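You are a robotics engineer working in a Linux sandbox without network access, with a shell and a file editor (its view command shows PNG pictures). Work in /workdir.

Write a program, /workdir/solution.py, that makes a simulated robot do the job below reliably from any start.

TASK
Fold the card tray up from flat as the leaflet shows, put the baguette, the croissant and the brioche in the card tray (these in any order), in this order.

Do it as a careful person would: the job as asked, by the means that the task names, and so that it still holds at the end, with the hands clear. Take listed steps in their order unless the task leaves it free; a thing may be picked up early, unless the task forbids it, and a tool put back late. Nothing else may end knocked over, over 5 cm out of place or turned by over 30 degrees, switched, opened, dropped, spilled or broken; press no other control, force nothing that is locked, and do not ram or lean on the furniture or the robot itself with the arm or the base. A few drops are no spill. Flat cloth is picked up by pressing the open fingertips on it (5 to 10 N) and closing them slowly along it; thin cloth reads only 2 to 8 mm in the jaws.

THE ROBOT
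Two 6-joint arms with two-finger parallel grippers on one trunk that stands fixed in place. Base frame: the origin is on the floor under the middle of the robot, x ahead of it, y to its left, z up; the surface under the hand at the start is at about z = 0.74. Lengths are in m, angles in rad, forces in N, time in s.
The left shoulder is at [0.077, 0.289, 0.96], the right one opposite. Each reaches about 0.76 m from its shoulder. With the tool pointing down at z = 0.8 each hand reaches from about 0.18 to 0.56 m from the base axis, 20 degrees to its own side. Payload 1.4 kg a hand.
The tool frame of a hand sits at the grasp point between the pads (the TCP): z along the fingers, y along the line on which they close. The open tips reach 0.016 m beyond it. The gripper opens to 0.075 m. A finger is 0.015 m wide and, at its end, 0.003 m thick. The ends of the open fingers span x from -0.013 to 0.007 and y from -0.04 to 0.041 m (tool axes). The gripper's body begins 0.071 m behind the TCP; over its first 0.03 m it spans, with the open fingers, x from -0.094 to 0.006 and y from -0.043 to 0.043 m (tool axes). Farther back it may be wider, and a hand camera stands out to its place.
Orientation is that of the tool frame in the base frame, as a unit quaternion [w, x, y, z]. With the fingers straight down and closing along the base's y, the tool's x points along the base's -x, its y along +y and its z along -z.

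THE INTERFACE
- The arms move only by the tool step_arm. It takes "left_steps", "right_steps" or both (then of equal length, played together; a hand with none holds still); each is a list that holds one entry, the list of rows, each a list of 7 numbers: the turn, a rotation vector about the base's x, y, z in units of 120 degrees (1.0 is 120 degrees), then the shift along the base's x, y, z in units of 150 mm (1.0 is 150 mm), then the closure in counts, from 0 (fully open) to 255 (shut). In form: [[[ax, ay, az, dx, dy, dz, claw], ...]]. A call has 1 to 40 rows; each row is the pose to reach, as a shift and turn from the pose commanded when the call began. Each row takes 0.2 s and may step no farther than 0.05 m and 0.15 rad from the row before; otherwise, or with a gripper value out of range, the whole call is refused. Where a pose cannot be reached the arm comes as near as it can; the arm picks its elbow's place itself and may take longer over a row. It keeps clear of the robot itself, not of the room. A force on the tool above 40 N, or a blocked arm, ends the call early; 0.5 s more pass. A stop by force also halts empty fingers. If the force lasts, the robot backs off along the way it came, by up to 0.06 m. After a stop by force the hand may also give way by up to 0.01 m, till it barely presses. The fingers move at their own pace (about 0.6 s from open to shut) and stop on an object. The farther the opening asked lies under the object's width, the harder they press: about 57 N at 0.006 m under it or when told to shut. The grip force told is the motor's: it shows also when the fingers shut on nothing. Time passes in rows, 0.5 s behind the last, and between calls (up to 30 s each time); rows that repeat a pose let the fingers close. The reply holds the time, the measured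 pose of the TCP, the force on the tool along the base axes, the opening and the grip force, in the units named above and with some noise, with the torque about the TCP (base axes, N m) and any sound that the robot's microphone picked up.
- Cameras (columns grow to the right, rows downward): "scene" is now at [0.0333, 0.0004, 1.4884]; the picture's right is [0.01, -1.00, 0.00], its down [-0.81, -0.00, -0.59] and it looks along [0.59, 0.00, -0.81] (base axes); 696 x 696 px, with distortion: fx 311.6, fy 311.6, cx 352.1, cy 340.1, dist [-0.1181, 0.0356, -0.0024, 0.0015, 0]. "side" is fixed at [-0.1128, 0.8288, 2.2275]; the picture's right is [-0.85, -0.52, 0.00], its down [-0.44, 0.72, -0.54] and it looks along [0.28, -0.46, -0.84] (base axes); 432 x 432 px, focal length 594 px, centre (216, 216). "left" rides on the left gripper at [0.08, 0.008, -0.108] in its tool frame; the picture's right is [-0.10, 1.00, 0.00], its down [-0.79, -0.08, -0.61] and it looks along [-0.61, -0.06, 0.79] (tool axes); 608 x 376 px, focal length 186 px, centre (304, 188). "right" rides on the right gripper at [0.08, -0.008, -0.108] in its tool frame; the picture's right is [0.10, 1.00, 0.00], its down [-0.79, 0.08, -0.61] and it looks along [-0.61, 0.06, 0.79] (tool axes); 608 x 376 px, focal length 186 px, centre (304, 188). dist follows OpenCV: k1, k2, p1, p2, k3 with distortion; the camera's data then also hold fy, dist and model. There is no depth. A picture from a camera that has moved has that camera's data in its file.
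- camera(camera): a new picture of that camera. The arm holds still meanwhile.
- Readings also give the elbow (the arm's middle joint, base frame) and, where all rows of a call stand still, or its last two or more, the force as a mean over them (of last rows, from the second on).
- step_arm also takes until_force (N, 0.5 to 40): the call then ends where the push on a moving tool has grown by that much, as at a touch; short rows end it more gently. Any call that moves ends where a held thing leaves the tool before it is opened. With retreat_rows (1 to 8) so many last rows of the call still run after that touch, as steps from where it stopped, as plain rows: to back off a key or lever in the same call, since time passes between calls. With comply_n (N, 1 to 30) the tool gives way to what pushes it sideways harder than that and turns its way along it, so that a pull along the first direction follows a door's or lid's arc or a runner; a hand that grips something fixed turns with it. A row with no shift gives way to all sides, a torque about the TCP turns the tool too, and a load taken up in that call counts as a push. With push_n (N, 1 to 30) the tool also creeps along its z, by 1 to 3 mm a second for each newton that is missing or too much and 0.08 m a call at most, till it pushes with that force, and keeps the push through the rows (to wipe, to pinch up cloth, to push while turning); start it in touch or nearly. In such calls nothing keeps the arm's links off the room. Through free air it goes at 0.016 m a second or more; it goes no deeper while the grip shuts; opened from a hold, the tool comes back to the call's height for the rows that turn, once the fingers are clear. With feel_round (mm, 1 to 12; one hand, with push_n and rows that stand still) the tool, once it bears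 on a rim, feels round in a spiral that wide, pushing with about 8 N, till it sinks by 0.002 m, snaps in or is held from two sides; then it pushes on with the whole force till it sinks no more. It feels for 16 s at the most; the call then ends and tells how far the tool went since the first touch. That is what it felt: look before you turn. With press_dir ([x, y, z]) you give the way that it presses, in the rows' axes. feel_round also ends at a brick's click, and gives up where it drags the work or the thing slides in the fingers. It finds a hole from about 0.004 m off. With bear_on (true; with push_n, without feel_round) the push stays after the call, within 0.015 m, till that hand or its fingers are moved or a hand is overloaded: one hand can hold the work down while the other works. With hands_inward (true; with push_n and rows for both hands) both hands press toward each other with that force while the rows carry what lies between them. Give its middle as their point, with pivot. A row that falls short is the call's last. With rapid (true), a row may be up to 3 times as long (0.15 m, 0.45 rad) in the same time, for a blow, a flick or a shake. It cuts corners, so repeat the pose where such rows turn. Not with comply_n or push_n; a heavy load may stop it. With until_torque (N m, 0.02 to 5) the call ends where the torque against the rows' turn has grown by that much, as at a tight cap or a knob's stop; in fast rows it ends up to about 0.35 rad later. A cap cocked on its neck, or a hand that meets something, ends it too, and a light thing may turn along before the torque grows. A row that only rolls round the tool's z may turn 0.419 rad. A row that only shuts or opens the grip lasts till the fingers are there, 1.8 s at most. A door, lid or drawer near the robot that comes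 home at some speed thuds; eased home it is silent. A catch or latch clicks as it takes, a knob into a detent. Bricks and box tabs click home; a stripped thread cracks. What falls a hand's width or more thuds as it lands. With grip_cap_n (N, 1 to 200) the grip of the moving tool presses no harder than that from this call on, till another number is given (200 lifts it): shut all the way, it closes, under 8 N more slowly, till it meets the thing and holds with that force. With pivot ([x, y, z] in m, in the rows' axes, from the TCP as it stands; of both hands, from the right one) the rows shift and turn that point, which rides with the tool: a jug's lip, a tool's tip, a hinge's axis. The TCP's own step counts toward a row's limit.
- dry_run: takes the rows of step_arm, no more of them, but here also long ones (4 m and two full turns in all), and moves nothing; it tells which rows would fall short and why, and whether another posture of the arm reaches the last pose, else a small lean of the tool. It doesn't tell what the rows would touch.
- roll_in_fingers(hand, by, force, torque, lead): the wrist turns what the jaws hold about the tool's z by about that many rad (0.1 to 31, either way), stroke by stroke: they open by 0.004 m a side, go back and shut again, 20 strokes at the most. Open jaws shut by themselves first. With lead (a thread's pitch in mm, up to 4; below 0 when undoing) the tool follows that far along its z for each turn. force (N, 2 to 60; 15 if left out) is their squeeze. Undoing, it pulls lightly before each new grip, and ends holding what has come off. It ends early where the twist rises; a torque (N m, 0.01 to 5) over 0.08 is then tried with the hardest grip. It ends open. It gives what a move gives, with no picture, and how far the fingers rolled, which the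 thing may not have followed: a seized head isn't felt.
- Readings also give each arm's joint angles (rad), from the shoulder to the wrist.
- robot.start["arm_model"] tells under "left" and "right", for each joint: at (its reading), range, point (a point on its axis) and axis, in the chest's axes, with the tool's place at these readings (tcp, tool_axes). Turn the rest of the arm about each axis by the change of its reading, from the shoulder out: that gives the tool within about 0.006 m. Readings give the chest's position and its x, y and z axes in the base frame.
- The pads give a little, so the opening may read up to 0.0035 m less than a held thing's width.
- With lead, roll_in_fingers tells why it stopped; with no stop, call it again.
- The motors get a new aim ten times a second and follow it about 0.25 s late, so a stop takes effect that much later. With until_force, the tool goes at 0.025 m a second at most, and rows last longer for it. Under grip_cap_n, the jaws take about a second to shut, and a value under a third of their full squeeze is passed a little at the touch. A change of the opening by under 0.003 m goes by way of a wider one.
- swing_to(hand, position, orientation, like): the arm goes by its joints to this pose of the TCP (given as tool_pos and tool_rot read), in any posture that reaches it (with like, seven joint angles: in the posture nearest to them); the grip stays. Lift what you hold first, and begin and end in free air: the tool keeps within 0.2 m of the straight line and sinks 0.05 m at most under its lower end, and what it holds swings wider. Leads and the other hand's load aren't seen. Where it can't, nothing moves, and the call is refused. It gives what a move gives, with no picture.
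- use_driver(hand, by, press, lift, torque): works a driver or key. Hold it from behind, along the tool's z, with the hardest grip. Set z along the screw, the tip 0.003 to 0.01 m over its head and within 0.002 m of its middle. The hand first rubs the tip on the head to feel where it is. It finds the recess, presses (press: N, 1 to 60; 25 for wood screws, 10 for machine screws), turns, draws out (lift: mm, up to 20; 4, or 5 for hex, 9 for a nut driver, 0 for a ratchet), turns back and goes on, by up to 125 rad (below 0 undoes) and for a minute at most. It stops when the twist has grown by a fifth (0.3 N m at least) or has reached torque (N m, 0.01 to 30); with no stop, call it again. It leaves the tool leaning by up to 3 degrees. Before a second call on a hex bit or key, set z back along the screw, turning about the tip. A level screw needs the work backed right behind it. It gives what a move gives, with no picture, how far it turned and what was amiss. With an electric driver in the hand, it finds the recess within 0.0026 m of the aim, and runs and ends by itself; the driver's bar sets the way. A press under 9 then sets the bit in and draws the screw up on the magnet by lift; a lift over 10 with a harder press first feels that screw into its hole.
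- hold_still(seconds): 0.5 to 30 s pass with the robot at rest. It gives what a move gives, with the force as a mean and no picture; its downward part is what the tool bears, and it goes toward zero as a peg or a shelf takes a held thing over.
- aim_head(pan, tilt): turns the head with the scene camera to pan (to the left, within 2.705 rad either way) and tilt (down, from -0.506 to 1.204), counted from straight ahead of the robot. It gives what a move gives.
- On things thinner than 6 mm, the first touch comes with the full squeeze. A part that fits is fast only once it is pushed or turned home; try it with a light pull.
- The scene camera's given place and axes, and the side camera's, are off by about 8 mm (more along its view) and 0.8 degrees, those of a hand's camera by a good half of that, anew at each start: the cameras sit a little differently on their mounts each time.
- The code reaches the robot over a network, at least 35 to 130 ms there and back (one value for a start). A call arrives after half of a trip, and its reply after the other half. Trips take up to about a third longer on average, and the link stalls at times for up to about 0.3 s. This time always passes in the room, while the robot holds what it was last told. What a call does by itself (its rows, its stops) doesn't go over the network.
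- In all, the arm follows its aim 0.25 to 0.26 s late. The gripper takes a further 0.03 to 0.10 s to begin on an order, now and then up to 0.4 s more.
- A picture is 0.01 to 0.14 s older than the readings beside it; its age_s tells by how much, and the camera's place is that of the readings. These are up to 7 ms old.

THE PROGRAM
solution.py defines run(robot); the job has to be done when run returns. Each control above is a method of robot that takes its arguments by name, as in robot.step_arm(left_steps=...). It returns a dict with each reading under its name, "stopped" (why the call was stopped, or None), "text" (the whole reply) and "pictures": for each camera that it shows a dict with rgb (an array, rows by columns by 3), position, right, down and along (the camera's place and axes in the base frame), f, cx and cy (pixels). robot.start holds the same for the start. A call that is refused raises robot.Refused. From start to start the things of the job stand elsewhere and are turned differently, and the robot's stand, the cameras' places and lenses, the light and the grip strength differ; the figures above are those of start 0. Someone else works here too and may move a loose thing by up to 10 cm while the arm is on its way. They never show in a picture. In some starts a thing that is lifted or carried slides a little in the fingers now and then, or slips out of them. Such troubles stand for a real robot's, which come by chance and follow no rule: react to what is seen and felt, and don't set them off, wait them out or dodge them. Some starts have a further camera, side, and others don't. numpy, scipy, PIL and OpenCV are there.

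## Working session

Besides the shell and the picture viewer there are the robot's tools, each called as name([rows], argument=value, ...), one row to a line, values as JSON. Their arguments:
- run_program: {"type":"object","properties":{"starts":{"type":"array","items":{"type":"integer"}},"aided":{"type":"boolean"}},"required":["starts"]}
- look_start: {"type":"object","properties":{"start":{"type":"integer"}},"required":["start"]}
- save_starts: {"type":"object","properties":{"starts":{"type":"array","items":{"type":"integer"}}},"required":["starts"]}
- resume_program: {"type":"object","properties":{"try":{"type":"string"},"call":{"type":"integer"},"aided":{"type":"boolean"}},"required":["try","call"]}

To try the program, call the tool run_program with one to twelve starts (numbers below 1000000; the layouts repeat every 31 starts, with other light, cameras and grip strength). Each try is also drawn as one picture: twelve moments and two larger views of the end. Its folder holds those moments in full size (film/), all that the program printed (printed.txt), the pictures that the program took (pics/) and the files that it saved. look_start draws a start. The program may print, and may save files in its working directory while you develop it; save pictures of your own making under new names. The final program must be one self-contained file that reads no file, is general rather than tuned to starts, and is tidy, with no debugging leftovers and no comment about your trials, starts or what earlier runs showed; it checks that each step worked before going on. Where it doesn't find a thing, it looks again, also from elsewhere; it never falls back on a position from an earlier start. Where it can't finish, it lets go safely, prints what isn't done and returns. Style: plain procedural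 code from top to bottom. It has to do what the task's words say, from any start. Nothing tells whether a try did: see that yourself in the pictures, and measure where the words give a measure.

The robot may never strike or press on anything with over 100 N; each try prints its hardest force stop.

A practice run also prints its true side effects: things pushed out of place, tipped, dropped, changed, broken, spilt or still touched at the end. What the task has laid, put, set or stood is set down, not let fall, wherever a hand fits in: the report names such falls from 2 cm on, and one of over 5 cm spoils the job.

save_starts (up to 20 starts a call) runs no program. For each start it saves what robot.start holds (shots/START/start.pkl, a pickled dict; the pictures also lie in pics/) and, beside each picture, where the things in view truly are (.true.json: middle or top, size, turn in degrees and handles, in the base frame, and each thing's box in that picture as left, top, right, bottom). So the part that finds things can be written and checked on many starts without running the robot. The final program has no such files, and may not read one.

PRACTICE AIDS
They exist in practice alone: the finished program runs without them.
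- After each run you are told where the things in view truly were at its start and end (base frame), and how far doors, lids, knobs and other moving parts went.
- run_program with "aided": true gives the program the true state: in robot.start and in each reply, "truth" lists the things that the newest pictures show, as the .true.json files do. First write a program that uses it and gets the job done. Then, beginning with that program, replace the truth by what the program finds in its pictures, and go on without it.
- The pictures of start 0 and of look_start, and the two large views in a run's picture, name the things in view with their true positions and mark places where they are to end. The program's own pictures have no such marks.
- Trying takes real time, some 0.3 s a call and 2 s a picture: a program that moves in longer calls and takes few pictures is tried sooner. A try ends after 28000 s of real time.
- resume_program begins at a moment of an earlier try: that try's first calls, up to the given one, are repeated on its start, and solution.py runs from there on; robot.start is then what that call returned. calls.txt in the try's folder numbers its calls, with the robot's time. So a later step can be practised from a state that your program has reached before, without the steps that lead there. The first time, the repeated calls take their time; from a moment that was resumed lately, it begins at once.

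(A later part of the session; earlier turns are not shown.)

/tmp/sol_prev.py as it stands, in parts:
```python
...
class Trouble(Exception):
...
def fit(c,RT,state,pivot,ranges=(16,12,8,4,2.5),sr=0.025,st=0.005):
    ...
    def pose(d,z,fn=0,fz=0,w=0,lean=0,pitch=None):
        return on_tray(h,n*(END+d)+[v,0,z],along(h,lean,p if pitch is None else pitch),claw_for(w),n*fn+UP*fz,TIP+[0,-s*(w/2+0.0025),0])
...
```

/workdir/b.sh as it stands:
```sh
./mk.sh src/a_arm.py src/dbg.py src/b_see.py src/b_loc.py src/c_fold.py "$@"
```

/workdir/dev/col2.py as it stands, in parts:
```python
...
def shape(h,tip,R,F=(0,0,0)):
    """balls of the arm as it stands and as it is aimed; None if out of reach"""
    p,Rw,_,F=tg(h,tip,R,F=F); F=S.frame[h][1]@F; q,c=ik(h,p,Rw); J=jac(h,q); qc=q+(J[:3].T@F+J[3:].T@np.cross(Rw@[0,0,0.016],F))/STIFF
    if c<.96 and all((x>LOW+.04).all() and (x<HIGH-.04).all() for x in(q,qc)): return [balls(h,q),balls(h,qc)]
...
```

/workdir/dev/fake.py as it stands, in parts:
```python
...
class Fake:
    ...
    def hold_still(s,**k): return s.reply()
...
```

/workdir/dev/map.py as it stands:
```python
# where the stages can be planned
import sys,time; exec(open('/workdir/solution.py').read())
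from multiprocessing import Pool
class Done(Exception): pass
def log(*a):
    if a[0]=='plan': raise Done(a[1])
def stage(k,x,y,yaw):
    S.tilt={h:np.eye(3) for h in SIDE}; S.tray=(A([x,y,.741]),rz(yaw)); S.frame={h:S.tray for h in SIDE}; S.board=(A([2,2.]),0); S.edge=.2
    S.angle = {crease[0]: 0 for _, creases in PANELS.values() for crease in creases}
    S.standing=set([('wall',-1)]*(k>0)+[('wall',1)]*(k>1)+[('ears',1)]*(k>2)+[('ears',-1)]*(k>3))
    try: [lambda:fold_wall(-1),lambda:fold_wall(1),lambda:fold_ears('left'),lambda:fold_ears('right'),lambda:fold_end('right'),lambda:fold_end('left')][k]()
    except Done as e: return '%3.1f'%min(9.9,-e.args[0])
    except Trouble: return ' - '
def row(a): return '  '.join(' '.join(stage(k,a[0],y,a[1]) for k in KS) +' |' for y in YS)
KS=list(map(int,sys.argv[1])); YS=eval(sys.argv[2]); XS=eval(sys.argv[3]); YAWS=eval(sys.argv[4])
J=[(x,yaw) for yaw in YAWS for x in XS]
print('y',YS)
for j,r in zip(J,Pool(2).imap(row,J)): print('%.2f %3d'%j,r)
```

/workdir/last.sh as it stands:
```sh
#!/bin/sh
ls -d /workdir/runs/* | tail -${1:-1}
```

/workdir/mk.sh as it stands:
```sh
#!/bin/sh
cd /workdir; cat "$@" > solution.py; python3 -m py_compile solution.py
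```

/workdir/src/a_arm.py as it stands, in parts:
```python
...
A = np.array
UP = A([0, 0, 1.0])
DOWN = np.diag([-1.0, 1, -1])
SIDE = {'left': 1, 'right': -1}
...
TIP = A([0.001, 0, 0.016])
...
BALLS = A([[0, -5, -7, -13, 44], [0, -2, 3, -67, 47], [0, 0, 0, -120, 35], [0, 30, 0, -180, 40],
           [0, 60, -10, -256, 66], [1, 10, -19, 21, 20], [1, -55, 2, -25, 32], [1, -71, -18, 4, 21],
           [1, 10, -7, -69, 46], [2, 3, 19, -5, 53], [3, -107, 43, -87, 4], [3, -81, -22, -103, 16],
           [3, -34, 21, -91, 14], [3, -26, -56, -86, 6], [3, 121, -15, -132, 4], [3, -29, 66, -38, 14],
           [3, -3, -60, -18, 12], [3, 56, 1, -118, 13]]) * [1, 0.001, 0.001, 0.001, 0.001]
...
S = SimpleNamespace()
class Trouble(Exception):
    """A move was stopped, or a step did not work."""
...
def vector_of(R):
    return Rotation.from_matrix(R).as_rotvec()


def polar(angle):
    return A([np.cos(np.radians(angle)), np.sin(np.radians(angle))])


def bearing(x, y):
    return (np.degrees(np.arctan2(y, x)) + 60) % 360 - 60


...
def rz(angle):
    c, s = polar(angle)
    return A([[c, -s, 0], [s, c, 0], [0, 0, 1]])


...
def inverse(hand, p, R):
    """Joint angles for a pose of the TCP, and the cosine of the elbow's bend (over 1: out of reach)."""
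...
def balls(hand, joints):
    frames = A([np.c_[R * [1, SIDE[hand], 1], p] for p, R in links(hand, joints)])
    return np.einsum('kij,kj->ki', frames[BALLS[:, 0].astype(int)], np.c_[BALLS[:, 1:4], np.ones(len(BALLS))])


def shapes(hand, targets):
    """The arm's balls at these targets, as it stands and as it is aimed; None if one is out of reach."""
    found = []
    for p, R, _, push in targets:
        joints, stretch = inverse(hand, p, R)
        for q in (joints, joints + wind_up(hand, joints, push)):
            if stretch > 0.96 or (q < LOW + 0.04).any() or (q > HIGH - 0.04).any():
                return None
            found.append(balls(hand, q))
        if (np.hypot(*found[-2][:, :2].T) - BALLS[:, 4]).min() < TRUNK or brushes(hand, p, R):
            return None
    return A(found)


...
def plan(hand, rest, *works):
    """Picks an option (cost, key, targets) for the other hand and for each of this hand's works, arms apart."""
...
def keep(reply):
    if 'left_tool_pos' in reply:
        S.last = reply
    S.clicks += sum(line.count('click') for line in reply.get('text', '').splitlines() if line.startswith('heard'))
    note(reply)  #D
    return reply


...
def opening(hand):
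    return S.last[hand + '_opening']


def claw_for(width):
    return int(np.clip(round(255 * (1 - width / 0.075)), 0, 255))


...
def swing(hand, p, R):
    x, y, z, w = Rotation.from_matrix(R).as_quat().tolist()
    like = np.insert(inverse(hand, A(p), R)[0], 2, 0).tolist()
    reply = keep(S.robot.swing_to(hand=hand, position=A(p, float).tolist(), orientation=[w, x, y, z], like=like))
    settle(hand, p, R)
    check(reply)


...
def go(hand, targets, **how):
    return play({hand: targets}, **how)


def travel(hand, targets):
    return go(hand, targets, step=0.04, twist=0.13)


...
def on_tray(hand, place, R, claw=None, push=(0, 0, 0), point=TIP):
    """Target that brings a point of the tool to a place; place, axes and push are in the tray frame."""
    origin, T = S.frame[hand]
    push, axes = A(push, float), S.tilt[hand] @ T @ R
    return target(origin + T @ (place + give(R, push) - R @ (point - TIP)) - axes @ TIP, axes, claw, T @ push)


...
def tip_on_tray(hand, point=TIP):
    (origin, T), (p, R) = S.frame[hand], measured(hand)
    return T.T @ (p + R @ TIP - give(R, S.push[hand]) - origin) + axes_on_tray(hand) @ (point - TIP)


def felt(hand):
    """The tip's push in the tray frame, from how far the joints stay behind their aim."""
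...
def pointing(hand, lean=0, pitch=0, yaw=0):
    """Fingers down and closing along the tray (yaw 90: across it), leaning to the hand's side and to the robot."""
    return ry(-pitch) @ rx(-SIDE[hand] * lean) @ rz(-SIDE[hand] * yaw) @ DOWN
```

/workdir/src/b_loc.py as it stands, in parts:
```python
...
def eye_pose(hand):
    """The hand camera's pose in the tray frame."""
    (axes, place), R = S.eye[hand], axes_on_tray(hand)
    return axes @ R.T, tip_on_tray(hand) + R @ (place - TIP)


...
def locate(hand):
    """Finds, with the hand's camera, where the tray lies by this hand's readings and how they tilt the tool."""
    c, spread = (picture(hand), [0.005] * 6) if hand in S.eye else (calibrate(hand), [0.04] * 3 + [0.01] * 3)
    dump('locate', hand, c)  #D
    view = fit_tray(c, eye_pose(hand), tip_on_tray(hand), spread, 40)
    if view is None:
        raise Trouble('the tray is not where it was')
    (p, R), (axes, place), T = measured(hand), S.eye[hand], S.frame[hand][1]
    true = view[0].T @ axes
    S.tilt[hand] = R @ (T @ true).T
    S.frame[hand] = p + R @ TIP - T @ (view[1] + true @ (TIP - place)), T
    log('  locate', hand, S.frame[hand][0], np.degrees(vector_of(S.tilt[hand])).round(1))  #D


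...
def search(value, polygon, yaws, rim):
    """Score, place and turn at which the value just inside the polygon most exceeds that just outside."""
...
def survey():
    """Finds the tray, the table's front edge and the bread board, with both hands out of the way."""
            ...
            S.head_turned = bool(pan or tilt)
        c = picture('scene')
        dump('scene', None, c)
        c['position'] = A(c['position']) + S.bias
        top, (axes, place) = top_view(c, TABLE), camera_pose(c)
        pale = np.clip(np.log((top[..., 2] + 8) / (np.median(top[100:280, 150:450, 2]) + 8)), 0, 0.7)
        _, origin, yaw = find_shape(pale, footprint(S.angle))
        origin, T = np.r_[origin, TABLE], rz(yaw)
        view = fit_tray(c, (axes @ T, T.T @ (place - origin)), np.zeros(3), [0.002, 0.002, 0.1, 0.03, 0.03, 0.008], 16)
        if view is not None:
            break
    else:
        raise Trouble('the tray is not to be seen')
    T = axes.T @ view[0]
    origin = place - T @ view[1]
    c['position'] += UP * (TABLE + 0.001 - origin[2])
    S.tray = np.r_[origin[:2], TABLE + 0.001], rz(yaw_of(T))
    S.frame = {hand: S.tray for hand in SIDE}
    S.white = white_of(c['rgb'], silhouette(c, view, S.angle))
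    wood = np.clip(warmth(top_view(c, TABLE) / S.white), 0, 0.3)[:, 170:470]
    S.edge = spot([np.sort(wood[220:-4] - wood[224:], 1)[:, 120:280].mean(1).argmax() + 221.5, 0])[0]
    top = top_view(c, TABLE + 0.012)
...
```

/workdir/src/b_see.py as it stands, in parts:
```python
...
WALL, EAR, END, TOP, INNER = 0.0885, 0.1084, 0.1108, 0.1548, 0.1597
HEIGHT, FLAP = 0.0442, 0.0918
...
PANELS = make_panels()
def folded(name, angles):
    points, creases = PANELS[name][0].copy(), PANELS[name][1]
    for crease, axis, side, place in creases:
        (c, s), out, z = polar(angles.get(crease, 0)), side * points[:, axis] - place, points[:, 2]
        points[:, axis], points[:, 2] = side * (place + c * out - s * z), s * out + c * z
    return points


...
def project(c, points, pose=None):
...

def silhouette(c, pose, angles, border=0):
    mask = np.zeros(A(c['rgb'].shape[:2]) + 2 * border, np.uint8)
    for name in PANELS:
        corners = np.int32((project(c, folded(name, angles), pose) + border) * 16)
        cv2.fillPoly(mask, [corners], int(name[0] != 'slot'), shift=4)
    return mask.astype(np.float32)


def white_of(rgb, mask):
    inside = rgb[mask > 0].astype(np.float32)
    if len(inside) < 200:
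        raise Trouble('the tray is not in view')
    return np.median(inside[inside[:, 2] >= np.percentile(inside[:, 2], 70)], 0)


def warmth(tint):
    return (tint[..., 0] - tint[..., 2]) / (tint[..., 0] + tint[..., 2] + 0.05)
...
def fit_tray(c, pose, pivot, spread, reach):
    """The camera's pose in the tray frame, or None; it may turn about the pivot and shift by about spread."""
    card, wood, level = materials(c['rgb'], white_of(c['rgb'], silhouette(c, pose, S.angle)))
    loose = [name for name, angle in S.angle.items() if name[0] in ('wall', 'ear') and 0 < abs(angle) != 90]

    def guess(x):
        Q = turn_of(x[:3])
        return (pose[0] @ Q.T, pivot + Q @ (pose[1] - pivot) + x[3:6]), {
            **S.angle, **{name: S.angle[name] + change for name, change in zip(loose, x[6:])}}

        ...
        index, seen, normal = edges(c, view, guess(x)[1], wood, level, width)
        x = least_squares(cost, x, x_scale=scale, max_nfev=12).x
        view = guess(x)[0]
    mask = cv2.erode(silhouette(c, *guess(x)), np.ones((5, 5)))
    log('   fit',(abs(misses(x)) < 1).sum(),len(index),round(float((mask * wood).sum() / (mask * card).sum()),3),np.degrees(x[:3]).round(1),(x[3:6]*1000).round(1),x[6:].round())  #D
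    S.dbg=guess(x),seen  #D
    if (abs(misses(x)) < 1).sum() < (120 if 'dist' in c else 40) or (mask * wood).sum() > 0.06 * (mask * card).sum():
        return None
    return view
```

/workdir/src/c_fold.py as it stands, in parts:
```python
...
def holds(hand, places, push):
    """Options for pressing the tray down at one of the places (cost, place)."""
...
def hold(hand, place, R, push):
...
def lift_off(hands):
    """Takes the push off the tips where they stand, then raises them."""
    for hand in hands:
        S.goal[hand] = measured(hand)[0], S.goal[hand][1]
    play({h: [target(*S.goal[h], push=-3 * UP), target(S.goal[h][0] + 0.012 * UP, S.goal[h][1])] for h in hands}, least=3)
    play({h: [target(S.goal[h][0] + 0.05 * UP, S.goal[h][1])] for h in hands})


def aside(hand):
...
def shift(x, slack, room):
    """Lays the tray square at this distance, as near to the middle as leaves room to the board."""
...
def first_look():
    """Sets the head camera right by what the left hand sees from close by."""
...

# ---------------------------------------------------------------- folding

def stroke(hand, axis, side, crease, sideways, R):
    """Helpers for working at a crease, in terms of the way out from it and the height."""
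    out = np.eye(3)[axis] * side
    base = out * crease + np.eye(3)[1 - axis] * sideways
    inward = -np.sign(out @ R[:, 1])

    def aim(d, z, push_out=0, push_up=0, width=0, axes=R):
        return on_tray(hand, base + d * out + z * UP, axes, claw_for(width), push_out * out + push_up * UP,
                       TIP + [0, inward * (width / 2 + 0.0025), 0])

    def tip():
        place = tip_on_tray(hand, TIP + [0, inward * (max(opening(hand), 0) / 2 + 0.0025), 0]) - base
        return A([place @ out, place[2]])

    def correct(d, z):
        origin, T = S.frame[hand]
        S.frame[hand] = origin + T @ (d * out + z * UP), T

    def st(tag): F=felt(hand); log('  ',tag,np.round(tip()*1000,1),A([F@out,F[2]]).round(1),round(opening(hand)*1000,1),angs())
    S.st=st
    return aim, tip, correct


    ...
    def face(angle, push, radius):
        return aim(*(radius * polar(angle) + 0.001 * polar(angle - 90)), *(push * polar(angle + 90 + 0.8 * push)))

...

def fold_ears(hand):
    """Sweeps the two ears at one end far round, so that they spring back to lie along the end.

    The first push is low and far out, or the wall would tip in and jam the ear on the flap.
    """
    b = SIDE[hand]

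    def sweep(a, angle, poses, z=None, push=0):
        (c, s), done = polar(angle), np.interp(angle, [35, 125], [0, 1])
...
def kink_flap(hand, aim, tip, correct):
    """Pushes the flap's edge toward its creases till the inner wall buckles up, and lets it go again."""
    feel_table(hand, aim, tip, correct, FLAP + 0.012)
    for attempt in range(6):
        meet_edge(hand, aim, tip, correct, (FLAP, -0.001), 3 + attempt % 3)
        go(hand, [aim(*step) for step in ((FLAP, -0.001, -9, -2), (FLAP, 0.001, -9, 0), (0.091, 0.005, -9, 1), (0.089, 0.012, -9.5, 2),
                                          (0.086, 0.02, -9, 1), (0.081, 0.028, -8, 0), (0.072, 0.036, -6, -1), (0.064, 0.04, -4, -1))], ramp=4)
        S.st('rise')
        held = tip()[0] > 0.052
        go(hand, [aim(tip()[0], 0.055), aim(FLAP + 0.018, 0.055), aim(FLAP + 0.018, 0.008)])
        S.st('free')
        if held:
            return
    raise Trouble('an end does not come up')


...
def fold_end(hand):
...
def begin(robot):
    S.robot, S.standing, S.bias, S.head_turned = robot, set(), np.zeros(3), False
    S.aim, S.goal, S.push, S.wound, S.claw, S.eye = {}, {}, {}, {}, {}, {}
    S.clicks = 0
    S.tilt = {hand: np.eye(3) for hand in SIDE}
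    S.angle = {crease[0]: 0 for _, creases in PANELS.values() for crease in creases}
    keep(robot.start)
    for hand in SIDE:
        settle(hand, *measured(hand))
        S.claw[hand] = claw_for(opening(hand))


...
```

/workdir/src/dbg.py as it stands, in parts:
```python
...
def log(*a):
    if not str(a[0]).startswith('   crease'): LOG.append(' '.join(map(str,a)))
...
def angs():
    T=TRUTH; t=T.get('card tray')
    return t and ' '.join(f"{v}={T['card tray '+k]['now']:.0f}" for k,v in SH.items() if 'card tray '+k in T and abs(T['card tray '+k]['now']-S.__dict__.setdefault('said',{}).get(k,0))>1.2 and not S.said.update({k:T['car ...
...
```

View /workdir/v/a.png

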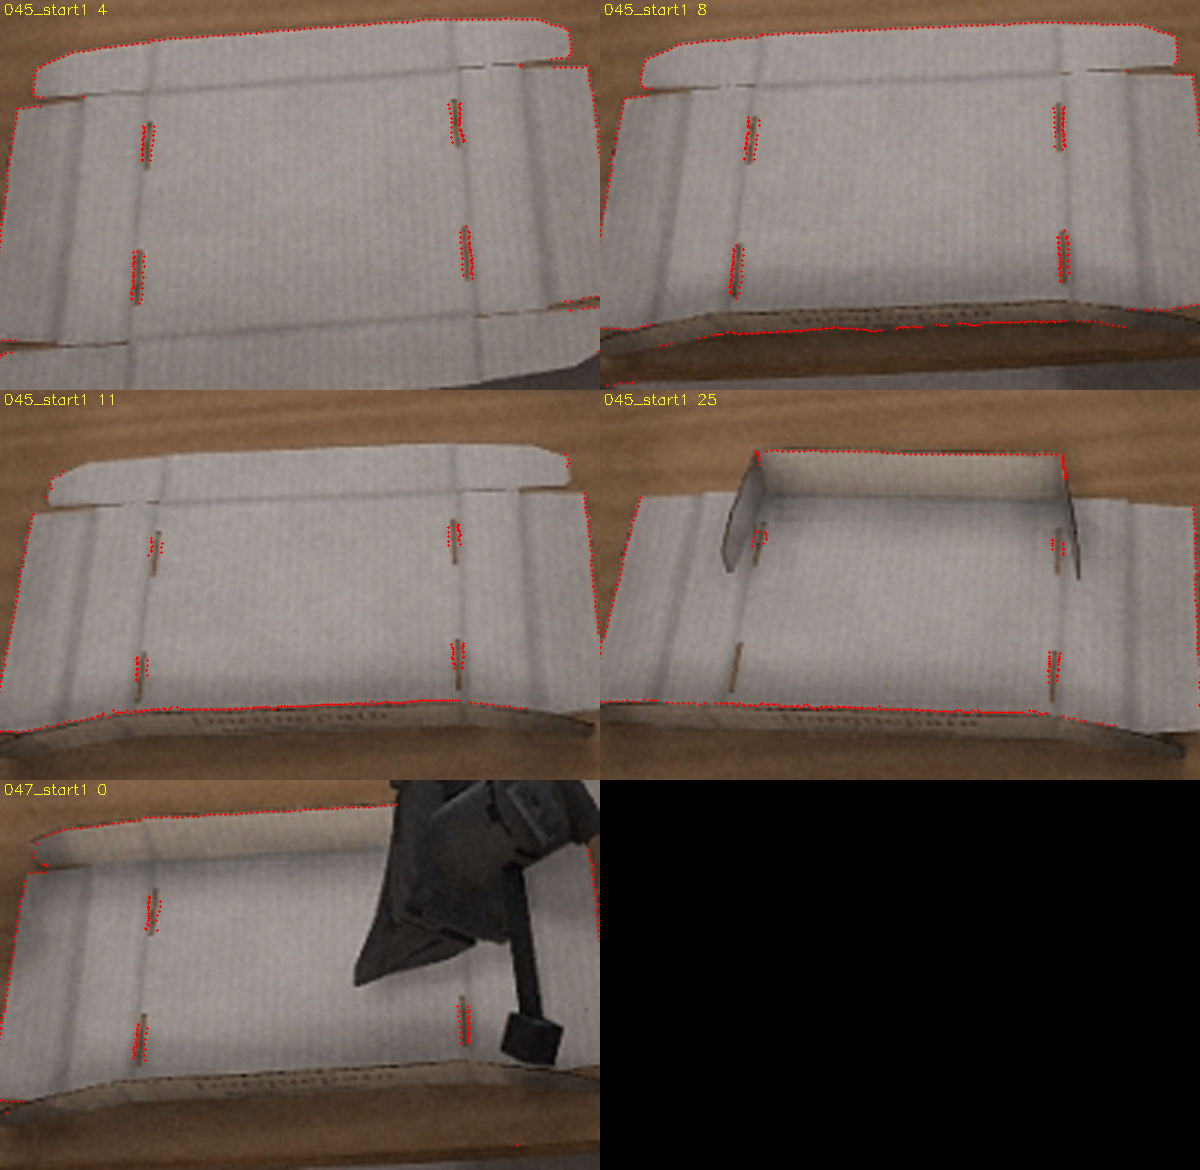

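```bash
cd /workdir; python3 - <<'E'
s=open('src/b_see.py').read()
old=s[s.index('def silhouette('):s.index('def white_of(')]
new='''def silhouette(c, pose, angles, border=0):
    """Where the tray should look white. Its outside does not: it takes on the colour of the table."""
    mask, faces = np.zeros(A(c['rgb'].shape[:2]) + 2 * border, np.uint8), []
    for name in PANELS:
        points = folded(name, angles)
        middle = points.mean(0)
        normal = np.cross(points[0] - middle, points[len(points) // 4] - middle)
        steep = abs(normal[2]) < 0.7 * np.linalg.norm(normal)
        outside = steep and (normal[:2] @ middle[:2]) * (normal @ (pose[1] - middle)) > 0
        faces.append((steep / np.linalg.norm(pose[1] - middle), points, int(name[0] != 'slot' and not outside)))
    for _, points, white in sorted(faces, key=lambda face: face[0]):
        cv2.fillPoly(mask, [np.int32((project(c, points, pose) + border) * 16)], white, shift=4)
    return mask.astype(np.float32)


'''
s=s.replace(old,new)
open('src/b_see.py','w').write(s)
E
cat > src/m_r.py <<'E'
def main(robot):
    begin(robot)
    swing('right', A([0.2, -0.5, 0.92]), rz(-30) @ DOWN)
    swing('left',A([0.27,0.25,0.86]),pointing('left',10,0,90))
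    p0,R0=S.aim['left']; out=[]
    for lean,pitch in ((20,0),(10,0),(20,-8)):
      for z in (0.732,0.81):
        for x in (0.16,0.175,0.19):
            line=''
            for y in (0.15,0.19,0.23,0.27,0.31,0.35):
                R=pointing('left',lean,pitch,90); p=A([x,y,z])-R@TIP
                r=robot.dry_run(left_steps=[[[*(vector_of(R@R0.T)/np.radians(120)).tolist(),*((p-p0)/.15).tolist(),255]]])
                t=r['text']; bad='short' in t and 'no row' not in t; 
                q=inverse('left',p,R)[0]; tr=(np.hypot(*balls('left',q)[:, :2].T) - BALLS[:, 4]).min()
                line+=' %s%.2f/%.3f'%('X' if "body" in t else 'x' if 'by 0.' in t else ' ',q[2],tr); out.append(t)
            log(lean,pitch,z,x,line)
    log(list(set(o[:200] for o in out))[:4])
E
./b.sh src/m_r.py;  python3 dev/v6.py 045_start1:4,8,11,25,32 && python3 dev/v5.py 045_start1 | cut -c1-190 | awk '{print}' | sed 's/|.*|\(.*\)|$/|\1/' 
```

```text
045_start1 4 [-0.7  1.9  0. ] -0.9    fit 385 394 0.0 [-0.1 -0.  -0.1] [ 1.8  0.1 -1.1] []
045_start1 8 [-0.4  1.7  0. ] -1.0    fit 435 455 0.002 [-0.1 -0.1  0. ] [-1.7  0.8 -0.2] [ 1. -0.  2.]
045_start1 11 [-0.5  0.9  0. ] -1.2    fit 396 436 0.004 [-0.1 -0.1  0.2] [-1.   1.1 -0.1] [1. 6. 3.]
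045_start1 25 [-0.9  1.2  0. ] -1.2    fit 375 412 0.01 [-0.  -0.  -0.8] [11.4  0.3 -0.5] [20.  2. -7. -6.  5.  2.]
l 1 [-14.  -9.  -1.] [-1. -0.  0.] [-0.3  1.6  2.1] | [-1. -0.  0.] [-0.3  1.6  2.1] 
l 3 [-15.  -8.  -1.] [-0.  1.  1.] [-0.1  2.1  1.9] | [-0.  1.  2.] [-0.1  2.   1.9] 
l 6 [-20. -19. -87.] [ 2. -0.  1.] [0.3 3.2 1.3] | [3. 1. 3.] [0.4 2.7 1.4] 
l 10 [-15.  -8.  -1.] [-1.  2.  2.] [-0.3  2.7  1.6] | [-1.  2.  2.] [-0.3  2.6  1.6] 
l 13 [-15.  -9.  -1.] [2. 2. 0.] [-0.1  1.5  1.3] | [2. 2. 0.] [-0.1  1.5  1.4] 
l 16 [-19. -20. -87.] [-0.  0. -2.] [2.2 3.1 1.3] | [ 2. -0.  1.] [-0.1  1.9  1.4] 
l 19 [0. 2. 1.] [0. 1. 0.] [0.5 1.5 1.2] | [-0.  1.  1.] [0.4 1.5 1.3] 
l 20 [1. 2. 2.] [ 0. -1.  0.] [0.5 0.9 2.3] | [-1. -2.  1.] [0.3 1.5 2.3] 
l 22 [-24.   1.   3.] [-0.  1. -0.] [-0.1  2.6  1.4] | [0. 1. 0.] [-0.2  2.2  1.4] 
l 24 [-25.   3.  -2.] [-0.  1. -1.] [-0.3  1.6  1.1] | [-0.  1. -1.] [-0.3  1.6  1.2] 
l 26 [-25.   1.  -5.] [1. 1. 0.] [-0.1  2.1  1.3] | [2. 1. 0.] [-0.2  1.7  1.4] 
l 34 [-0.  4. -3.] [0. 1. 1.] [0.  2.2 1.3] | [1. 1. 2.] [0.  1.8 1.5] 
r 2 [ 15. -10.   1.] [-2.  1.  3.] [-2.3  2.  -1.7] | [-2.  1.  3.] [-2.3  2.  -1.7] 
r 5 [45.  1.  1.] [-3. -3.  5.] [-2.4  2.9 -1.9] | [-2. -3.  5.] [-2.4  2.7 -1.9] 
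r 7 [43.  2. -1.] [-3. -3.  4.] [-2.2  2.5 -1.8] | [ 1. -3.  2.] [-2.5  2.2 -1.8] 
r 9 [14. -9.  2.] [-6.  3.  3.] [-2.3  2.3 -2. ] | [-5.  3.  3.] [-2.3  2.2 -2. ] 
r 12 [14. -9.  1.] [2. 1. 1.] [-2.4  1.6 -2.2] | [2. 1. 1.] [-2.4  1.7 -2.2] 
r 15 [45.  0. -0.] [-2. -3.  5.] [-2.3  2.4 -2. ] | [-2. -3.  5.] [-2.3  2.3 -2. ] 
r 17 [43.  2. -3.] [-7. -4.  3.] [-2.4  1.9 -4. ] | [-12.  -2.   4.] [-2.1  2.3 -2.2] 
r 18 [23.  2. -1.] [-2. -0.  1.] [-2.5  1.8 -1.7] | [-2. -0.  1.] [-2.5  1.8 -1.7] 
r 21 [22.  2. -1.] [-2. -1. -0.] [-2.5  1.7 -2.1] | [-2. -1. -0.] [-2.5  2.  -2. ] 
r 23 [ -3. -19.  -5.] [-1.  2. -0.] [-2.2  0.5 -2. ] | [-4.  3.  0.] [-2.1  1.8 -1.8] 
r 27 [ 0.  2. -5.] [ 1.  2. -0.] [-3.3  1.6 -1.7] | [1. 3. 1.] [-2.8  1.8 -1.6] 
r 33 [22.  0. -5.] [ 2. 30. 11.] [ 3.2  0.6 -2.6] | [-2. -0.  3.] [-2.2  2.  -2. ] 
```

run_program(starts=[20])

```text
start 20: the program ran to its end; ended at 14 s after 110 calls; force stops 0; side effects: none; picture: runs/058_start20/film.png
truly, at the start (base frame, m): card tray middle [0.389, 0.123, 0.741], turned -83.0 degrees; baguette middle [0.581, -0.311, 0.77], turned 173.0 degrees; card tray inside top [0.393, 0.123, 0.742], turned -83.0 degrees; croissant middle [0.407, -0.291, 0.771], turned 173.0 degrees; brioche middle [0.499, -0.271, 0.78], turned 173.0 degrees; card tray front wall middle [0.279, 0.109, 0.741], turned to 0.0 degrees (shut 90.0, open 0.0); card tray right front ear middle [0.3, -0.038, 0.741], turned to 0.0 degrees (shut 90.0, open 0.0); wooden bread board middle [0.494, -0.301, 0.746], turned 173.0 degrees; card tray right outer wall middle [0.406, -0.009, 0.741], turned to 0.0 degrees (shut 90.0, open 0.0); card tray right wall top middle [0.409, -0.033, 0.741], turned to 0.0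 degrees (shut 90.0, open 0.0); card tray right inner wall middle [0.412, -0.057, 0.741], turned to 0.0 degrees (shut 90.0, open 0.0); card tray left front ear middle [0.262, 0.256, 0.741], turned to 0.0 degrees (shut 90.0, open 0.0); card tray left outer wall middle [0.372, 0.255, 0.741], turned to 0.0 degrees (shut 90.0, open 0.0); card tray left wall top middle [0.369, 0.279, 0.741], turned to 0.0 degrees (shut 90.0, open 0.0); card tray back wall middle [0.499, 0.137, 0.741], turned to 0.0 degrees (shut 90.0, open 0.0); card tray right back ear middle [0.516, -0.01, 0.741], turned to 0.0 degrees (shut 90.0, open 0.0)
truly, at the end (base frame, m): card tray middle [0.389, 0.123, 0.741], turned -83.0 degrees; baguette middle [0.581, -0.311, 0.77], turned 173.0 degrees; card tray inside top [0.393, 0.123, 0.742], turned -83.0 degrees; croissant middle [0.407, -0.291, 0.771], turned 173.0 degrees; brioche middle [0.499, -0.271, 0.78], turned 173.0 degrees; card tray left front ear middle [0.262, 0.256, 0.741], turned to 0.0 degrees (shut 90.0, open 0.0); card tray left outer wall middle [0.372, 0.255, 0.741], turned to 0.0 degrees (shut 90.0, open 0.0); card tray left wall top middle [0.369, 0.279, 0.741], turned to 0.0 degrees (shut 90.0, open 0.0); card tray left inner wall middle [0.366, 0.303, 0.741], turned to 0.0 degrees (shut 90.0, open 0.0); card tray front wall middle [0.279, 0.109, 0.741], turned to 0.0 degrees (shut 90.0, open 0.0); card tray left back ear middle [0.479, 0.284, 0.741], turned to 0.0 degrees (shut 90.0, open 0.0); card tray back wall middle [0.499, 0.137, 0.741], turned to 0.0 degrees (shut 90.0, open 0.0); card tray right front ear middle [0.3, -0.038, 0.741], turned to 0.0 degrees (shut 90.0, open 0.0); card tray right outer wall middle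 [0.406, -0.009, 0.741], turned to 0.0 degrees (shut 90.0, open 0.0); card tray right wall top middle [0.409, -0.033, 0.741], turned to 0.0 degrees (shut 90.0, open 0.0); card tray right inner wall middle [0.412, -0.057, 0.741], turned to 0.0 degrees (shut 90.0, open 0.0)
truly, parts that move: card tray front wall turns from 90 (shut) to 0 (open) degrees: 0 at the start, 0 to 0 on the way, 0 at the end; card tray right front ear turns from 90 (shut) to 0 (open) degrees: 0 at the start, 0 to 0 on the way, 0 at the end; card tray right outer wall turns from 90 (shut) to 0 (open) degrees: 0 at the start, 0 to 0 on the way, 0 at the end; card tray right wall top turns from 90 (shut) to 0 (open) degrees: 0 at the start, 0 to 0 on the way, 0 at the end; card tray right inner wall turns from 90 (shut) to 0 (open) degrees: 0 at the start, 0 to 0 on the way, 0 at the end; card tray left front ear turns from 90 (shut) to 0 (open) degrees: 0 at the start, 0 to 0 on the way, 0 at the end; card tray left outer wall turns from 90 (shut) to 0 (open) degrees: 0 at the start, 0 to 0 on the way, 0 at the end; card tray left wall top turns from 90 (shut) to 0 (open) degrees: 0 at the start, 0 to 0 on the way, 0 at the end
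```

```bash
cd /workdir; cat $(./last.sh)/log.txt | cut -c1-600
```

```text
20 0 0.732 0.16  X2.89/0.163 X2.99/0.191 X3.05/0.222 X3.06/0.229 X3.00/0.236 X2.91/0.261
20 0 0.732 0.175  X2.85/0.175 X2.94/0.201 X3.00/0.228 X3.00/0.231 X2.95/0.242 X2.87/0.266
20 0 0.732 0.19  X2.80/0.187 X2.89/0.212 X2.94/0.227 X2.94/0.234 X2.90/0.248 X2.82/0.270
20 0 0.81 0.16  X2.74/0.163 X2.81/0.191 X2.85/0.222 X2.85/0.248 X2.82/0.195 X2.75/0.179
20 0 0.81 0.175  X2.70/0.175 X2.78/0.201 X2.81/0.231 X2.82/0.240 X2.78/0.201 X2.72/0.190
20 0 0.81 0.19  X2.67/0.187 X2.73/0.212 X2.77/0.240 X2.77/0.234 X2.74/0.207 X2.68/0.201
10 0 0.732 0.16  X2.74/0.149 X2.87/0.174 X2.97/0.203 X3.04/0.231 X3.05/0.229 X3.01/0.235
10 0 0.732 0.175  X2.71/0.161 X2.83/0.185 X2.92/0.213 X2.98/0.228 X2.99/0.232 X2.96/0.242
10 0 0.732 0.19  X2.67/0.175 X2.78/0.196 X2.87/0.218 X2.93/0.228 X2.94/0.236 X2.90/0.248
10 0 0.81 0.16  X2.61/0.149 X2.71/0.174 X2.79/0.203 X2.84/0.235 X2.85/0.238 X2.82/0.187
10 0 0.81 0.175  X2.58/0.161 X2.68/0.185 X2.76/0.213 X2.80/0.244 X2.81/0.232 X2.78/0.195
10 0 0.81 0.19  X2.55/0.175 X2.64/0.196 X2.72/0.223 X2.76/0.253 X2.77/0.228 X2.74/0.202
20 -8 0.732 0.16  X2.79/0.178 X2.87/0.204 X2.92/0.226 X2.92/0.236 X2.88/0.254 X2.80/0.279
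20 -8 0.732 0.175  X2.74/0.186 X2.82/0.214 X2.86/0.227 X2.86/0.240 X2.82/0.259 X2.75/0.282
20 -8 0.732 0.19  X2.69/0.196 X2.76/0.216 X2.80/0.229 X2.80/0.244 X2.77/0.263 X2.70/0.286
20 -8 0.81 0.16  X2.66/0.178 X2.72/0.204 X2.76/0.234 X2.76/0.232 X2.73/0.208 X2.67/0.206
20 -8 0.81 0.175  X2.61/0.186 X2.68/0.215 X2.71/0.243 X2.72/0.229 X2.69/0.214 X2.63/0.215
20 -8 0.81 0.19  X2.57/0.196 X2.63/0.227 X2.66/0.239 X2.67/0.227 X2.64/0.219 X2.58/0.224
["left hand would fall short: row 1 (row 1: the arm would meet the robot's body; short by 0.055 m and 0.087 rad; no clear posture reaches the last pose from here; it does with the tool turned by [-0.017", "left hand would fall short: row 1 (row 1: the arm would meet the robot's body; short by 0.108 m and 0.105 rad; no clear posture reaches the last pose from here)", "left hand would fall short: row 1 (row 1: the arm would meet the robot's body; short by 0.081 m and 0.0 rad; no clear posture reaches the last pose from here)", "left hand would fall short: row 1 (row 1: the arm would meet the rob
```

```bash
cd /workdir; cat > src/m_r.py <<'E'
import re
def main(robot):
    begin(robot)
    swing('right', A([0.2, -0.5, 0.92]), rz(-30) @ DOWN)
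    for lean,pitch,yaw in ((20,0,90),(0,0,90),(30,0,90),(20,-10,90),(20,10,90),(0,0,-90),(-15,0,-90)):
      line=''
      for y in (0.11,0.15,0.19,0.23,0.27,0.33,0.39):
        R=pointing('left',lean,pitch,yaw)
        try: swing('left',A([0.29,y,0.86]),R)
        except Exception as e: line+=' ----/----'; continue
        p0,R0=S.aim['left']; res=[]
        for z in (0.732,0.80):
            rows=[[0,0,0,*((A([x,y,z])-R@TIP-p0)/.15).tolist(),255] for x in (0.28,0.14)]
            t=robot.dry_run(left_steps=[rows])['text']; m=re.search(r'row (\d): ([^;]*); short by ([\d.]+)',t)
            res.append('ok  ' if not m else '%s%3.0f'%('b' if 'body' in m[2] else 'r',1000*((0.14 if m[1]=='2' else 0.28)+float(m[3]))))
        line+=' '+'/'.join(res)
      log(lean,pitch,yaw,line)
E
./b.sh src/m_r.py
```

```text
(no output)
```

run_program(starts=[20], aided=true)

```text
start 20: the program ran to its end; ended at 56 s after 138 calls; force stops 0; side effects: none; picture: runs/059_start20/film.png
truly, at the start (base frame, m): card tray middle [0.389, 0.123, 0.741], turned -83.0 degrees; baguette middle [0.581, -0.311, 0.77], turned 173.0 degrees; card tray inside top [0.393, 0.123, 0.742], turned -83.0 degrees; croissant middle [0.407, -0.291, 0.771], turned 173.0 degrees; brioche middle [0.499, -0.271, 0.78], turned 173.0 degrees; card tray front wall middle [0.279, 0.109, 0.741], turned to 0.0 degrees (shut 90.0, open 0.0); card tray right front ear middle [0.3, -0.038, 0.741], turned to 0.0 degrees (shut 90.0, open 0.0); wooden bread board middle [0.494, -0.301, 0.746], turned 173.0 degrees; card tray right outer wall middle [0.406, -0.009, 0.741], turned to 0.0 degrees (shut 90.0, open 0.0); card tray right wall top middle [0.409, -0.033, 0.741], turned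 to 0.0 degrees (shut 90.0, open 0.0); card tray right inner wall middle [0.412, -0.057, 0.741], turned to 0.0 degrees (shut 90.0, open 0.0); card tray left front ear middle [0.262, 0.256, 0.741], turned to 0.0 degrees (shut 90.0, open 0.0); card tray left outer wall middle [0.372, 0.255, 0.741], turned to 0.0 degrees (shut 90.0, open 0.0); card tray left wall top middle [0.369, 0.279, 0.741], turned to 0.0 degrees (shut 90.0, open 0.0); card tray back wall middle [0.499, 0.137, 0.741], turned to 0.0 degrees (shut 90.0, open 0.0); card tray right back ear middle [0.516, -0.01, 0.741], turned to 0.0 degrees (shut 90.0, open 0.0)
truly, at the end (base frame, m): card tray middle [0.389, 0.123, 0.741], turned -83.0 degrees; baguette middle [0.581, -0.311, 0.77], turned 173.0 degrees; card tray inside top [0.393, 0.123, 0.742], turned -83.0 degrees; croissant middle [0.407, -0.291, 0.771], turned 173.0 degrees; brioche middle [0.499, -0.271, 0.78], turned 173.0 degrees; card tray left inner wall middle [0.366, 0.303, 0.741], turned to 0.0 degrees (shut 90.0, open 0.0); card tray left front ear middle [0.262, 0.256, 0.741], turned to 0.0 degrees (shut 90.0, open 0.0); card tray left wall top middle [0.369, 0.279, 0.741], turned to 0.0 degrees (shut 90.0, open 0.0); card tray left outer wall middle [0.372, 0.255, 0.741], turned to 0.0 degrees (shut 90.0, open 0.0); card tray left back ear middle [0.479, 0.284, 0.741], turned to 0.0 degrees (shut 90.0, open 0.0); card tray front wall middle [0.279, 0.109, 0.741], turned to 0.0 degrees (shut 90.0, open 0.0); card tray back wall middle [0.499, 0.137, 0.741], turned to 0.0 degrees (shut 90.0, open 0.0); wooden bread board middle [0.494, -0.301, 0.746], turned 173.0 degrees; card tray right outer wall middle [0.406, -0.009, 0.741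], turned to 0.0 degrees (shut 90.0, open 0.0); card tray right front ear middle [0.3, -0.038, 0.741], turned to 0.0 degrees (shut 90.0, open 0.0)
truly, parts that move: card tray front wall turns from 90 (shut) to 0 (open) degrees: 0 at the start, 0 to 0 on the way, 0 at the end; card tray right front ear turns from 90 (shut) to 0 (open) degrees: 0 at the start, 0 to 0 on the way, 0 at the end; card tray right outer wall turns from 90 (shut) to 0 (open) degrees: 0 at the start, 0 to 0 on the way, 0 at the end; card tray right wall top turns from 90 (shut) to 0 (open) degrees: 0 at the start, 0 to 0 on the way, 0 at the end; card tray right inner wall turns from 90 (shut) to 0 (open) degrees: 0 at the start, 0 to 0 on the way, 0 at the end; card tray left front ear turns from 90 (shut) to 0 (open) degrees: 0 at the start, 0 to 0 on the way, 0 at the end; card tray left outer wall turns from 90 (shut) to 0 (open) degrees: 0 at the start, 0 to 0 on the way, 0 at the end; card tray left wall top turns from 90 (shut) to 0 (open) degrees: 0 at the start, 0 to 0 on the way, 0 at the end
```

```bash
cd /workdir; cat $(./last.sh)/log.txt | cut -c1-200
```

```text
20 0 90  b228/b224 b228/b224 b228/b224 b230/b224 b230/b224 b230/b224 r278/r278
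0 0 90  b228/b221 b228/b221 b228/b221 b228/b221 b230/b221 b230/b221 b230/b221
30 0 90  b228/b226 b228/b226 b230/b226 b230/b226 b230/b226 r235/r233 ----/----
20 -10 90  b216/b210 b216/b210 b216/b211 b216/b211 b216/b211 b216/b211 r235/r233
20 10 90  b247/b239 b247/b239 b247/b239 b247/b239 b247/b239 b247/b239 ----/----
0 0 -90  ----/---- r255/r256 b228/b221 b228/b221 b228/b221 b228/b221 b228/b221
-15 0 -90  ----/---- ----/---- r278/r279 b228/b223 b228/b223 b228/b223 b228/b223
```

```bash
cd /workdir; python3 - <<'E'
s=open('src/c_fold.py').read()
old=s[s.index('def stroke('):s.index('def fold_ears(')]
new='''def stroke(hand, axis, side, crease, sideways, R, pad=False):
    """Helpers for working at a crease, in terms of the way out from it and the height.

    They place the back of the inner finger or, with pad, the pad of the outer one.
    """
    out = np.eye(3)[axis] * side
    base = out * crease + np.eye(3)[1 - axis] * sideways
    inward = -np.sign(out @ R[:, 1])

    def point(width):
        return TIP + [0, inward * (-width / 2 if pad else width / 2 + 0.0025), 0]

    def aim(d, z, push_out=0, push_up=0, width=WIDE * pad, axes=R):
        return on_tray(hand, base + d * out + z * UP, axes, claw_for(width), push_out * out + push_up * UP, point(width))

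    def tip():
        place = tip_on_tray(hand, point(max(opening(hand), 0))) - base
        return A([place @ out, place[2]])

    def correct(d, z):
        origin, T = S.frame[hand]
        S.frame[hand] = origin + T @ (d * out + z * UP), T

    def st(tag): F=felt(hand); log('  ',tag,np.round(tip()*1000,1),A([F@out,F[2]]).round(1),round(opening(hand)*1000,1),angs())  #D
    S.st=st  #D
    return aim, tip, correct


def feel_table(hand, aim, tip, correct, d):
    go(hand, [aim(d, 0.006), aim(d, -0.001, 0, -4)], least=3, ramp=0.8)
    S.st('down')  #D
    correct(0, np.clip(tip()[1] + 0.001, -0.007, 0.007))


def meet_edge(hand, aim, tip, d, z, press):
    """Brings the tip sideways against a panel's edge; whether it met the edge there."""
    go(hand, [aim(d + 0.014, z + 0.006)], least=3)
    go(hand, [aim(d + 0.01, z + 0.002, 0, -press / 2), aim(d + 0.005, z, -press / 2, -press),
              aim(d, z, -2.5 - press / 2, -press)], ramp=0.6, least=2)
    S.st('meet')  #D
    go(hand, [aim(d, z, -6 - press / 2, -press)], ramp=1.2)
    S.st('push')  #D
    return abs(tip()[0] - d) < 0.009


# Lifting a flat wall by friction: its angle, the push toward its crease and the pull upward.
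RISE = (1, -8, -0.5), (3, -9.5, 1.5), (7, -11, 3.5), (13, -11.5, 4.5), (20, -11.5, 4.5), (27, -11.5, 4.5)


def tip_up_wall(aim, tip, correct):
    """Lifts a wall that lies on the table a little way, so that its edge stays off the table."""
    feel_table('left', aim, tip, correct, HEIGHT + 0.012)
    for attempt in range(8):
        if meet_edge('left', aim, tip, HEIGHT, -0.001, 1 + attempt % 4):
            correct(0.7 * (tip()[0] - HEIGHT), 0)
            go('left', [aim(*(HEIGHT * polar(angle) - [0, 0.001]), *push) for angle, *push in RISE + ((35, -10.5, 3),)], ramp=6)
        S.st('tipped')  #D
        d, z = tip()
        go('left', [aim(d, z, -2, 0), aim(d + 0.012, 0.045), aim(HEIGHT + 0.016, 0.04)])
        if d > 0.022 and z > 0.014:
            return
    raise Trouble('a long wall does not come off the table')


def raise_wall(aim, tip, correct, start):
    """Pushes a wall's edge toward its crease, so that friction holds it, and carries it up."""
    below = A([0, 0.01])

    def edge(angle, push_out, push_up):
        return aim(*(HEIGHT * polar(angle) - below), push_out, push_up)

    def carry(angle, extra):
        push = np.interp(angle, [25, 35, 55], [11.5, 10.5, 8])
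        return edge(angle, -push, extra + max((7.5 - push * polar(angle)[1]) / polar(angle)[0], -1))

    for attempt in range(4):
        d, z = HEIGHT * polar(start) - below
        if meet_edge('left', aim, tip, d, z + 0.001, 1):
            correct(0.7 * (tip()[0] - d), 0)
            go('left', [edge(start + angle, *push) for angle, *push in RISE if start + angle < 40])
            extra, last = 0, 0
            for _ in range(9):
                S.st('up')  #D
                angle = bearing(*(tip() + below))
                if np.linalg.norm(tip() + below) < HEIGHT - 0.012 or angle > 100 and last < 35:
                    break
                if angle > 55:
                    return
                extra, last = extra + (angle < last + 5), angle
                go('left', [carry(angle + 6, extra), carry(angle + 12, extra)])
        go('left', [aim(tip()[0], 0.06), aim(HEIGHT + 0.016, 0.06)])
    raise Trouble('a long wall does not come up')


def crease_wall(aim, tip):
    """Presses a wall far over and holds it there, so that it springs back to upright.

    The inner finger stays close ahead of the wall's edge, which keeps the outer one from sliding to the crease.
    """
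    def face(angle, push, width):
        return aim(*(0.033 * polar(angle)), *(push * polar(angle + 97)), width)

    go('left', [aim(0.008, 0.031, -5.5, -1, 0.04), aim(0, 0.031, -4.5, -1, 0.04)], least=2)
    S.st('stand')  #D
    go('left', [face(105, 4.5, 0.022)], least=3)
    push, last = 4.5, 0
    for _ in range(12):
        S.st(round(push))  #D
        angle = bearing(*tip())
        push, last = push + 3.5 * (angle < last + 6), angle
        if push > 20 or angle > 153:
            break
        go('left', [face(min(angle + 16, 150), push, 0.011)], ramp=1.5, least=2)
    keep(S.robot.hold_still(seconds=6))
    S.st('held')  #D
    go('left', [face(140, 4, 0.011), face(130, 2.5, 0.025), face(110, 1, 0.025), aim(0.018, 0.03, width=0.04),
                aim(0.018, 0.075, width=0.04)])


def fold_wall(a):
    S.standing.add(('wall', a))
    work = []
    for lean, u in product((10, 20, 25), (0.09, 0.07, 0.05, 0.03, 0.01)):
        R = pointing('left', lean, 1.5 - 4.5 * a, 90)
        aim = stroke('left', 0, a, WALL, u, R, pad=True)[0]
        work.append((u * 10 + abs(lean - 20) / 100, (u, R), [aim(*step) for step in (
            (0.055, 0.05), (0.06, 0), (0.04, 0.01, -11, 4), (0.018, 0.03, -8, 0), (0, 0.031, -5, 0, 0.04),
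            (-0.028, 0.017, -7, -15, 0.011))]))
    places = [(-u * 10 + v * 5, (-a * v, u)) for u in (0.01, -0.01, -0.03, -0.05, -0.07) for v in (0.015, 0.035)
              if S.tray[0][0] - a * v > S.edge + 0.012]
    grip, (u, R) = plan('left', holds('right', places, (a * 5, 0, -19)), work)
    aside('left')
    hold('right', *grip)
    aim, tip, correct = stroke('left', 0, a, WALL, u, R, pad=True)
    travel('left', [on_tray('left', A([a * 0.06, 0.17, 0.09]), R, claw_for(WIDE))])
    locate('left')
    travel('left', [aim(0.05, 0.075)])
    start = S.angle['wall', a]
    if start < 12 and S.tray[0][0] + a * (WALL + HEIGHT) > S.edge:
        tip_up_wall(aim, tip, correct)
        start = 14
    raise_wall(aim, tip, correct, start)
    crease_wall(aim, tip)
    S.angle['wall', a] = 85
    aside('left')
    lift_off(['right'])


'''
s=s.replace(old,new)
s=s.replace("meet_edge(hand, aim, tip, correct, (FLAP, -0.001), 3 + attempt % 3)","meet_edge(hand, aim, tip, FLAP, -0.001, 3 + attempt % 3)")
s=s.replace("# ---------------------------------------------------------------- folding\n","# ---------------------------------------------------------------- folding\n\nWIDE = 0.07\n\n")
s=s.replace("    S.tilt = {hand","    S.offset = {hand: np.zeros(3) for hand in SIDE}\n    S.tilt = {hand")
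open('src/c_fold.py','w').write(s)
s=open('src/a_arm.py').read()
s=s.replace("            if stretch > 0.96 or","            if stretch > 0.88 or")
open('src/a_arm.py','w').write(s)
s=open('src/b_see.py').read()
s=s.replace('''    return view
''','''    return guess(x)
''').replace('''"""The camera's pose in the tray frame, or None; it may turn about the pivot and shift by about spread."""''','''"""The camera's pose in the tray frame and the creases' angles, or None.

    The camera may turn about the pivot and shift by about spread.
    """''')
open('src/b_see.py','w').write(s)
s=open('src/b_loc.py').read()
s=s.replace('''    view = fit_tray(c, eye_pose(hand), tip_on_tray(hand), spread, 40)
    if view is None:
        raise Trouble('the tray is not where it was')
''','''    fit = fit_tray(c, eye_pose(hand), tip_on_tray(hand), spread, 40)
    if fit is None:
        raise Trouble('the tray is not where it was')
    view = fit[0]
''')
s=s.replace('''        view = fit_tray(c, (axes @ T, T.T @ (place - origin)), np.zeros(3), [0.002, 0.002, 0.1, 0.03, 0.03, 0.008], 16)
        if view is not None:
            break
    else:
        raise Trouble('the tray is not to be seen')
''','''        fit = fit_tray(c, (axes @ T, T.T @ (place - origin)), np.zeros(3), [0.002, 0.002, 0.1, 0.03, 0.03, 0.008], 16)
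        if fit is not None:
            break
    else:
        raise Trouble('the tray is not to be seen')
    view, bent = fit
    log('walls', round(bent['wall', -1]), round(bent['wall', 1]))  #D
''')
open('src/b_loc.py','w').write(s)
E
cat > src/m_a.py <<'E'
def main(robot):
    begin(robot)
    for hand in SIDE: swing(hand, A([0.2, SIDE[hand] * 0.5, 0.92]), rz(SIDE[hand] * 30) @ DOWN)
    survey(); first_look()
    shift(max(0.38, S.edge + 0.175) if S.edge < 0.23 else np.clip(0.38, S.edge + 0.045, S.edge + 0.113), 0.009, 0.018)
    fold_wall(-1); survey(); fold_wall(1); survey(); fold_ears('left'); survey(); fold_ears('right'); survey(); fold_end('right'); survey(); fold_end('left'); survey()
E
./b.sh src/m_a.py;  time OMP_NUM_THREADS=1 python3 dev/map.py 012345 "(0.11,0.14,0.17,0.20,0.23)" "(0.35,0.365,0.38,0.395,0.41)" "(0,)"
```

```text
y (0.11, 0.14, 0.17, 0.2, 0.23)
0.35   0 1.1 1.2 0.2 1.0 0.2 0.2 |  1.1 1.2 0.7 1.6 0.2 0.2 |  1.1 1.4 0.7  -  0.2 0.2 |  1.2 1.4 0.7  -  0.5 0.2 |  1.3 1.4 0.7  -  0.5 0.2 |
0.36   0 1.1 1.2 0.2 0.6 0.2 0.2 |  1.1 1.2 0.2 1.0 0.2 0.2 |  1.1 1.4 0.3 1.0 0.2 0.2 |  1.2 1.4 0.7 1.8 0.5 0.2 |  1.4 1.4 0.3  -  0.7 0.5 |
0.38   0 1.1 1.2 0.2 0.3 0.2 0.2 |  1.1 1.3 0.2 0.6 0.2 0.2 |  1.1 1.3 0.2 1.3 0.5 0.2 |  1.3 1.4 0.2 1.3 0.5 0.2 |  1.4 1.4 0.3  -  0.7 0.5 |
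0.40   0 1.1 1.3 0.2 0.3 0.2 0.2 |  1.1 1.3 0.2 0.6 0.2 0.2 |  1.2 1.4 0.2 0.8 0.5 0.2 |  1.3 1.4 0.3 1.5 0.7 0.5 |  1.5 1.4 0.5 2.0 0.7 0.5 |
0.41   0 1.1 1.4 0.2 0.6 0.2 0.2 |  1.1 1.4 0.2 0.6 0.5 0.2 |  1.2 1.4 0.2 0.8 0.5 0.2 |  1.4 1.4 0.3 1.1 0.7 0.5 |  1.5 1.4 0.5  -  1.0 0.5 |
real	0m33.640s
user	0m54.562s
sys	0m0.152s
```

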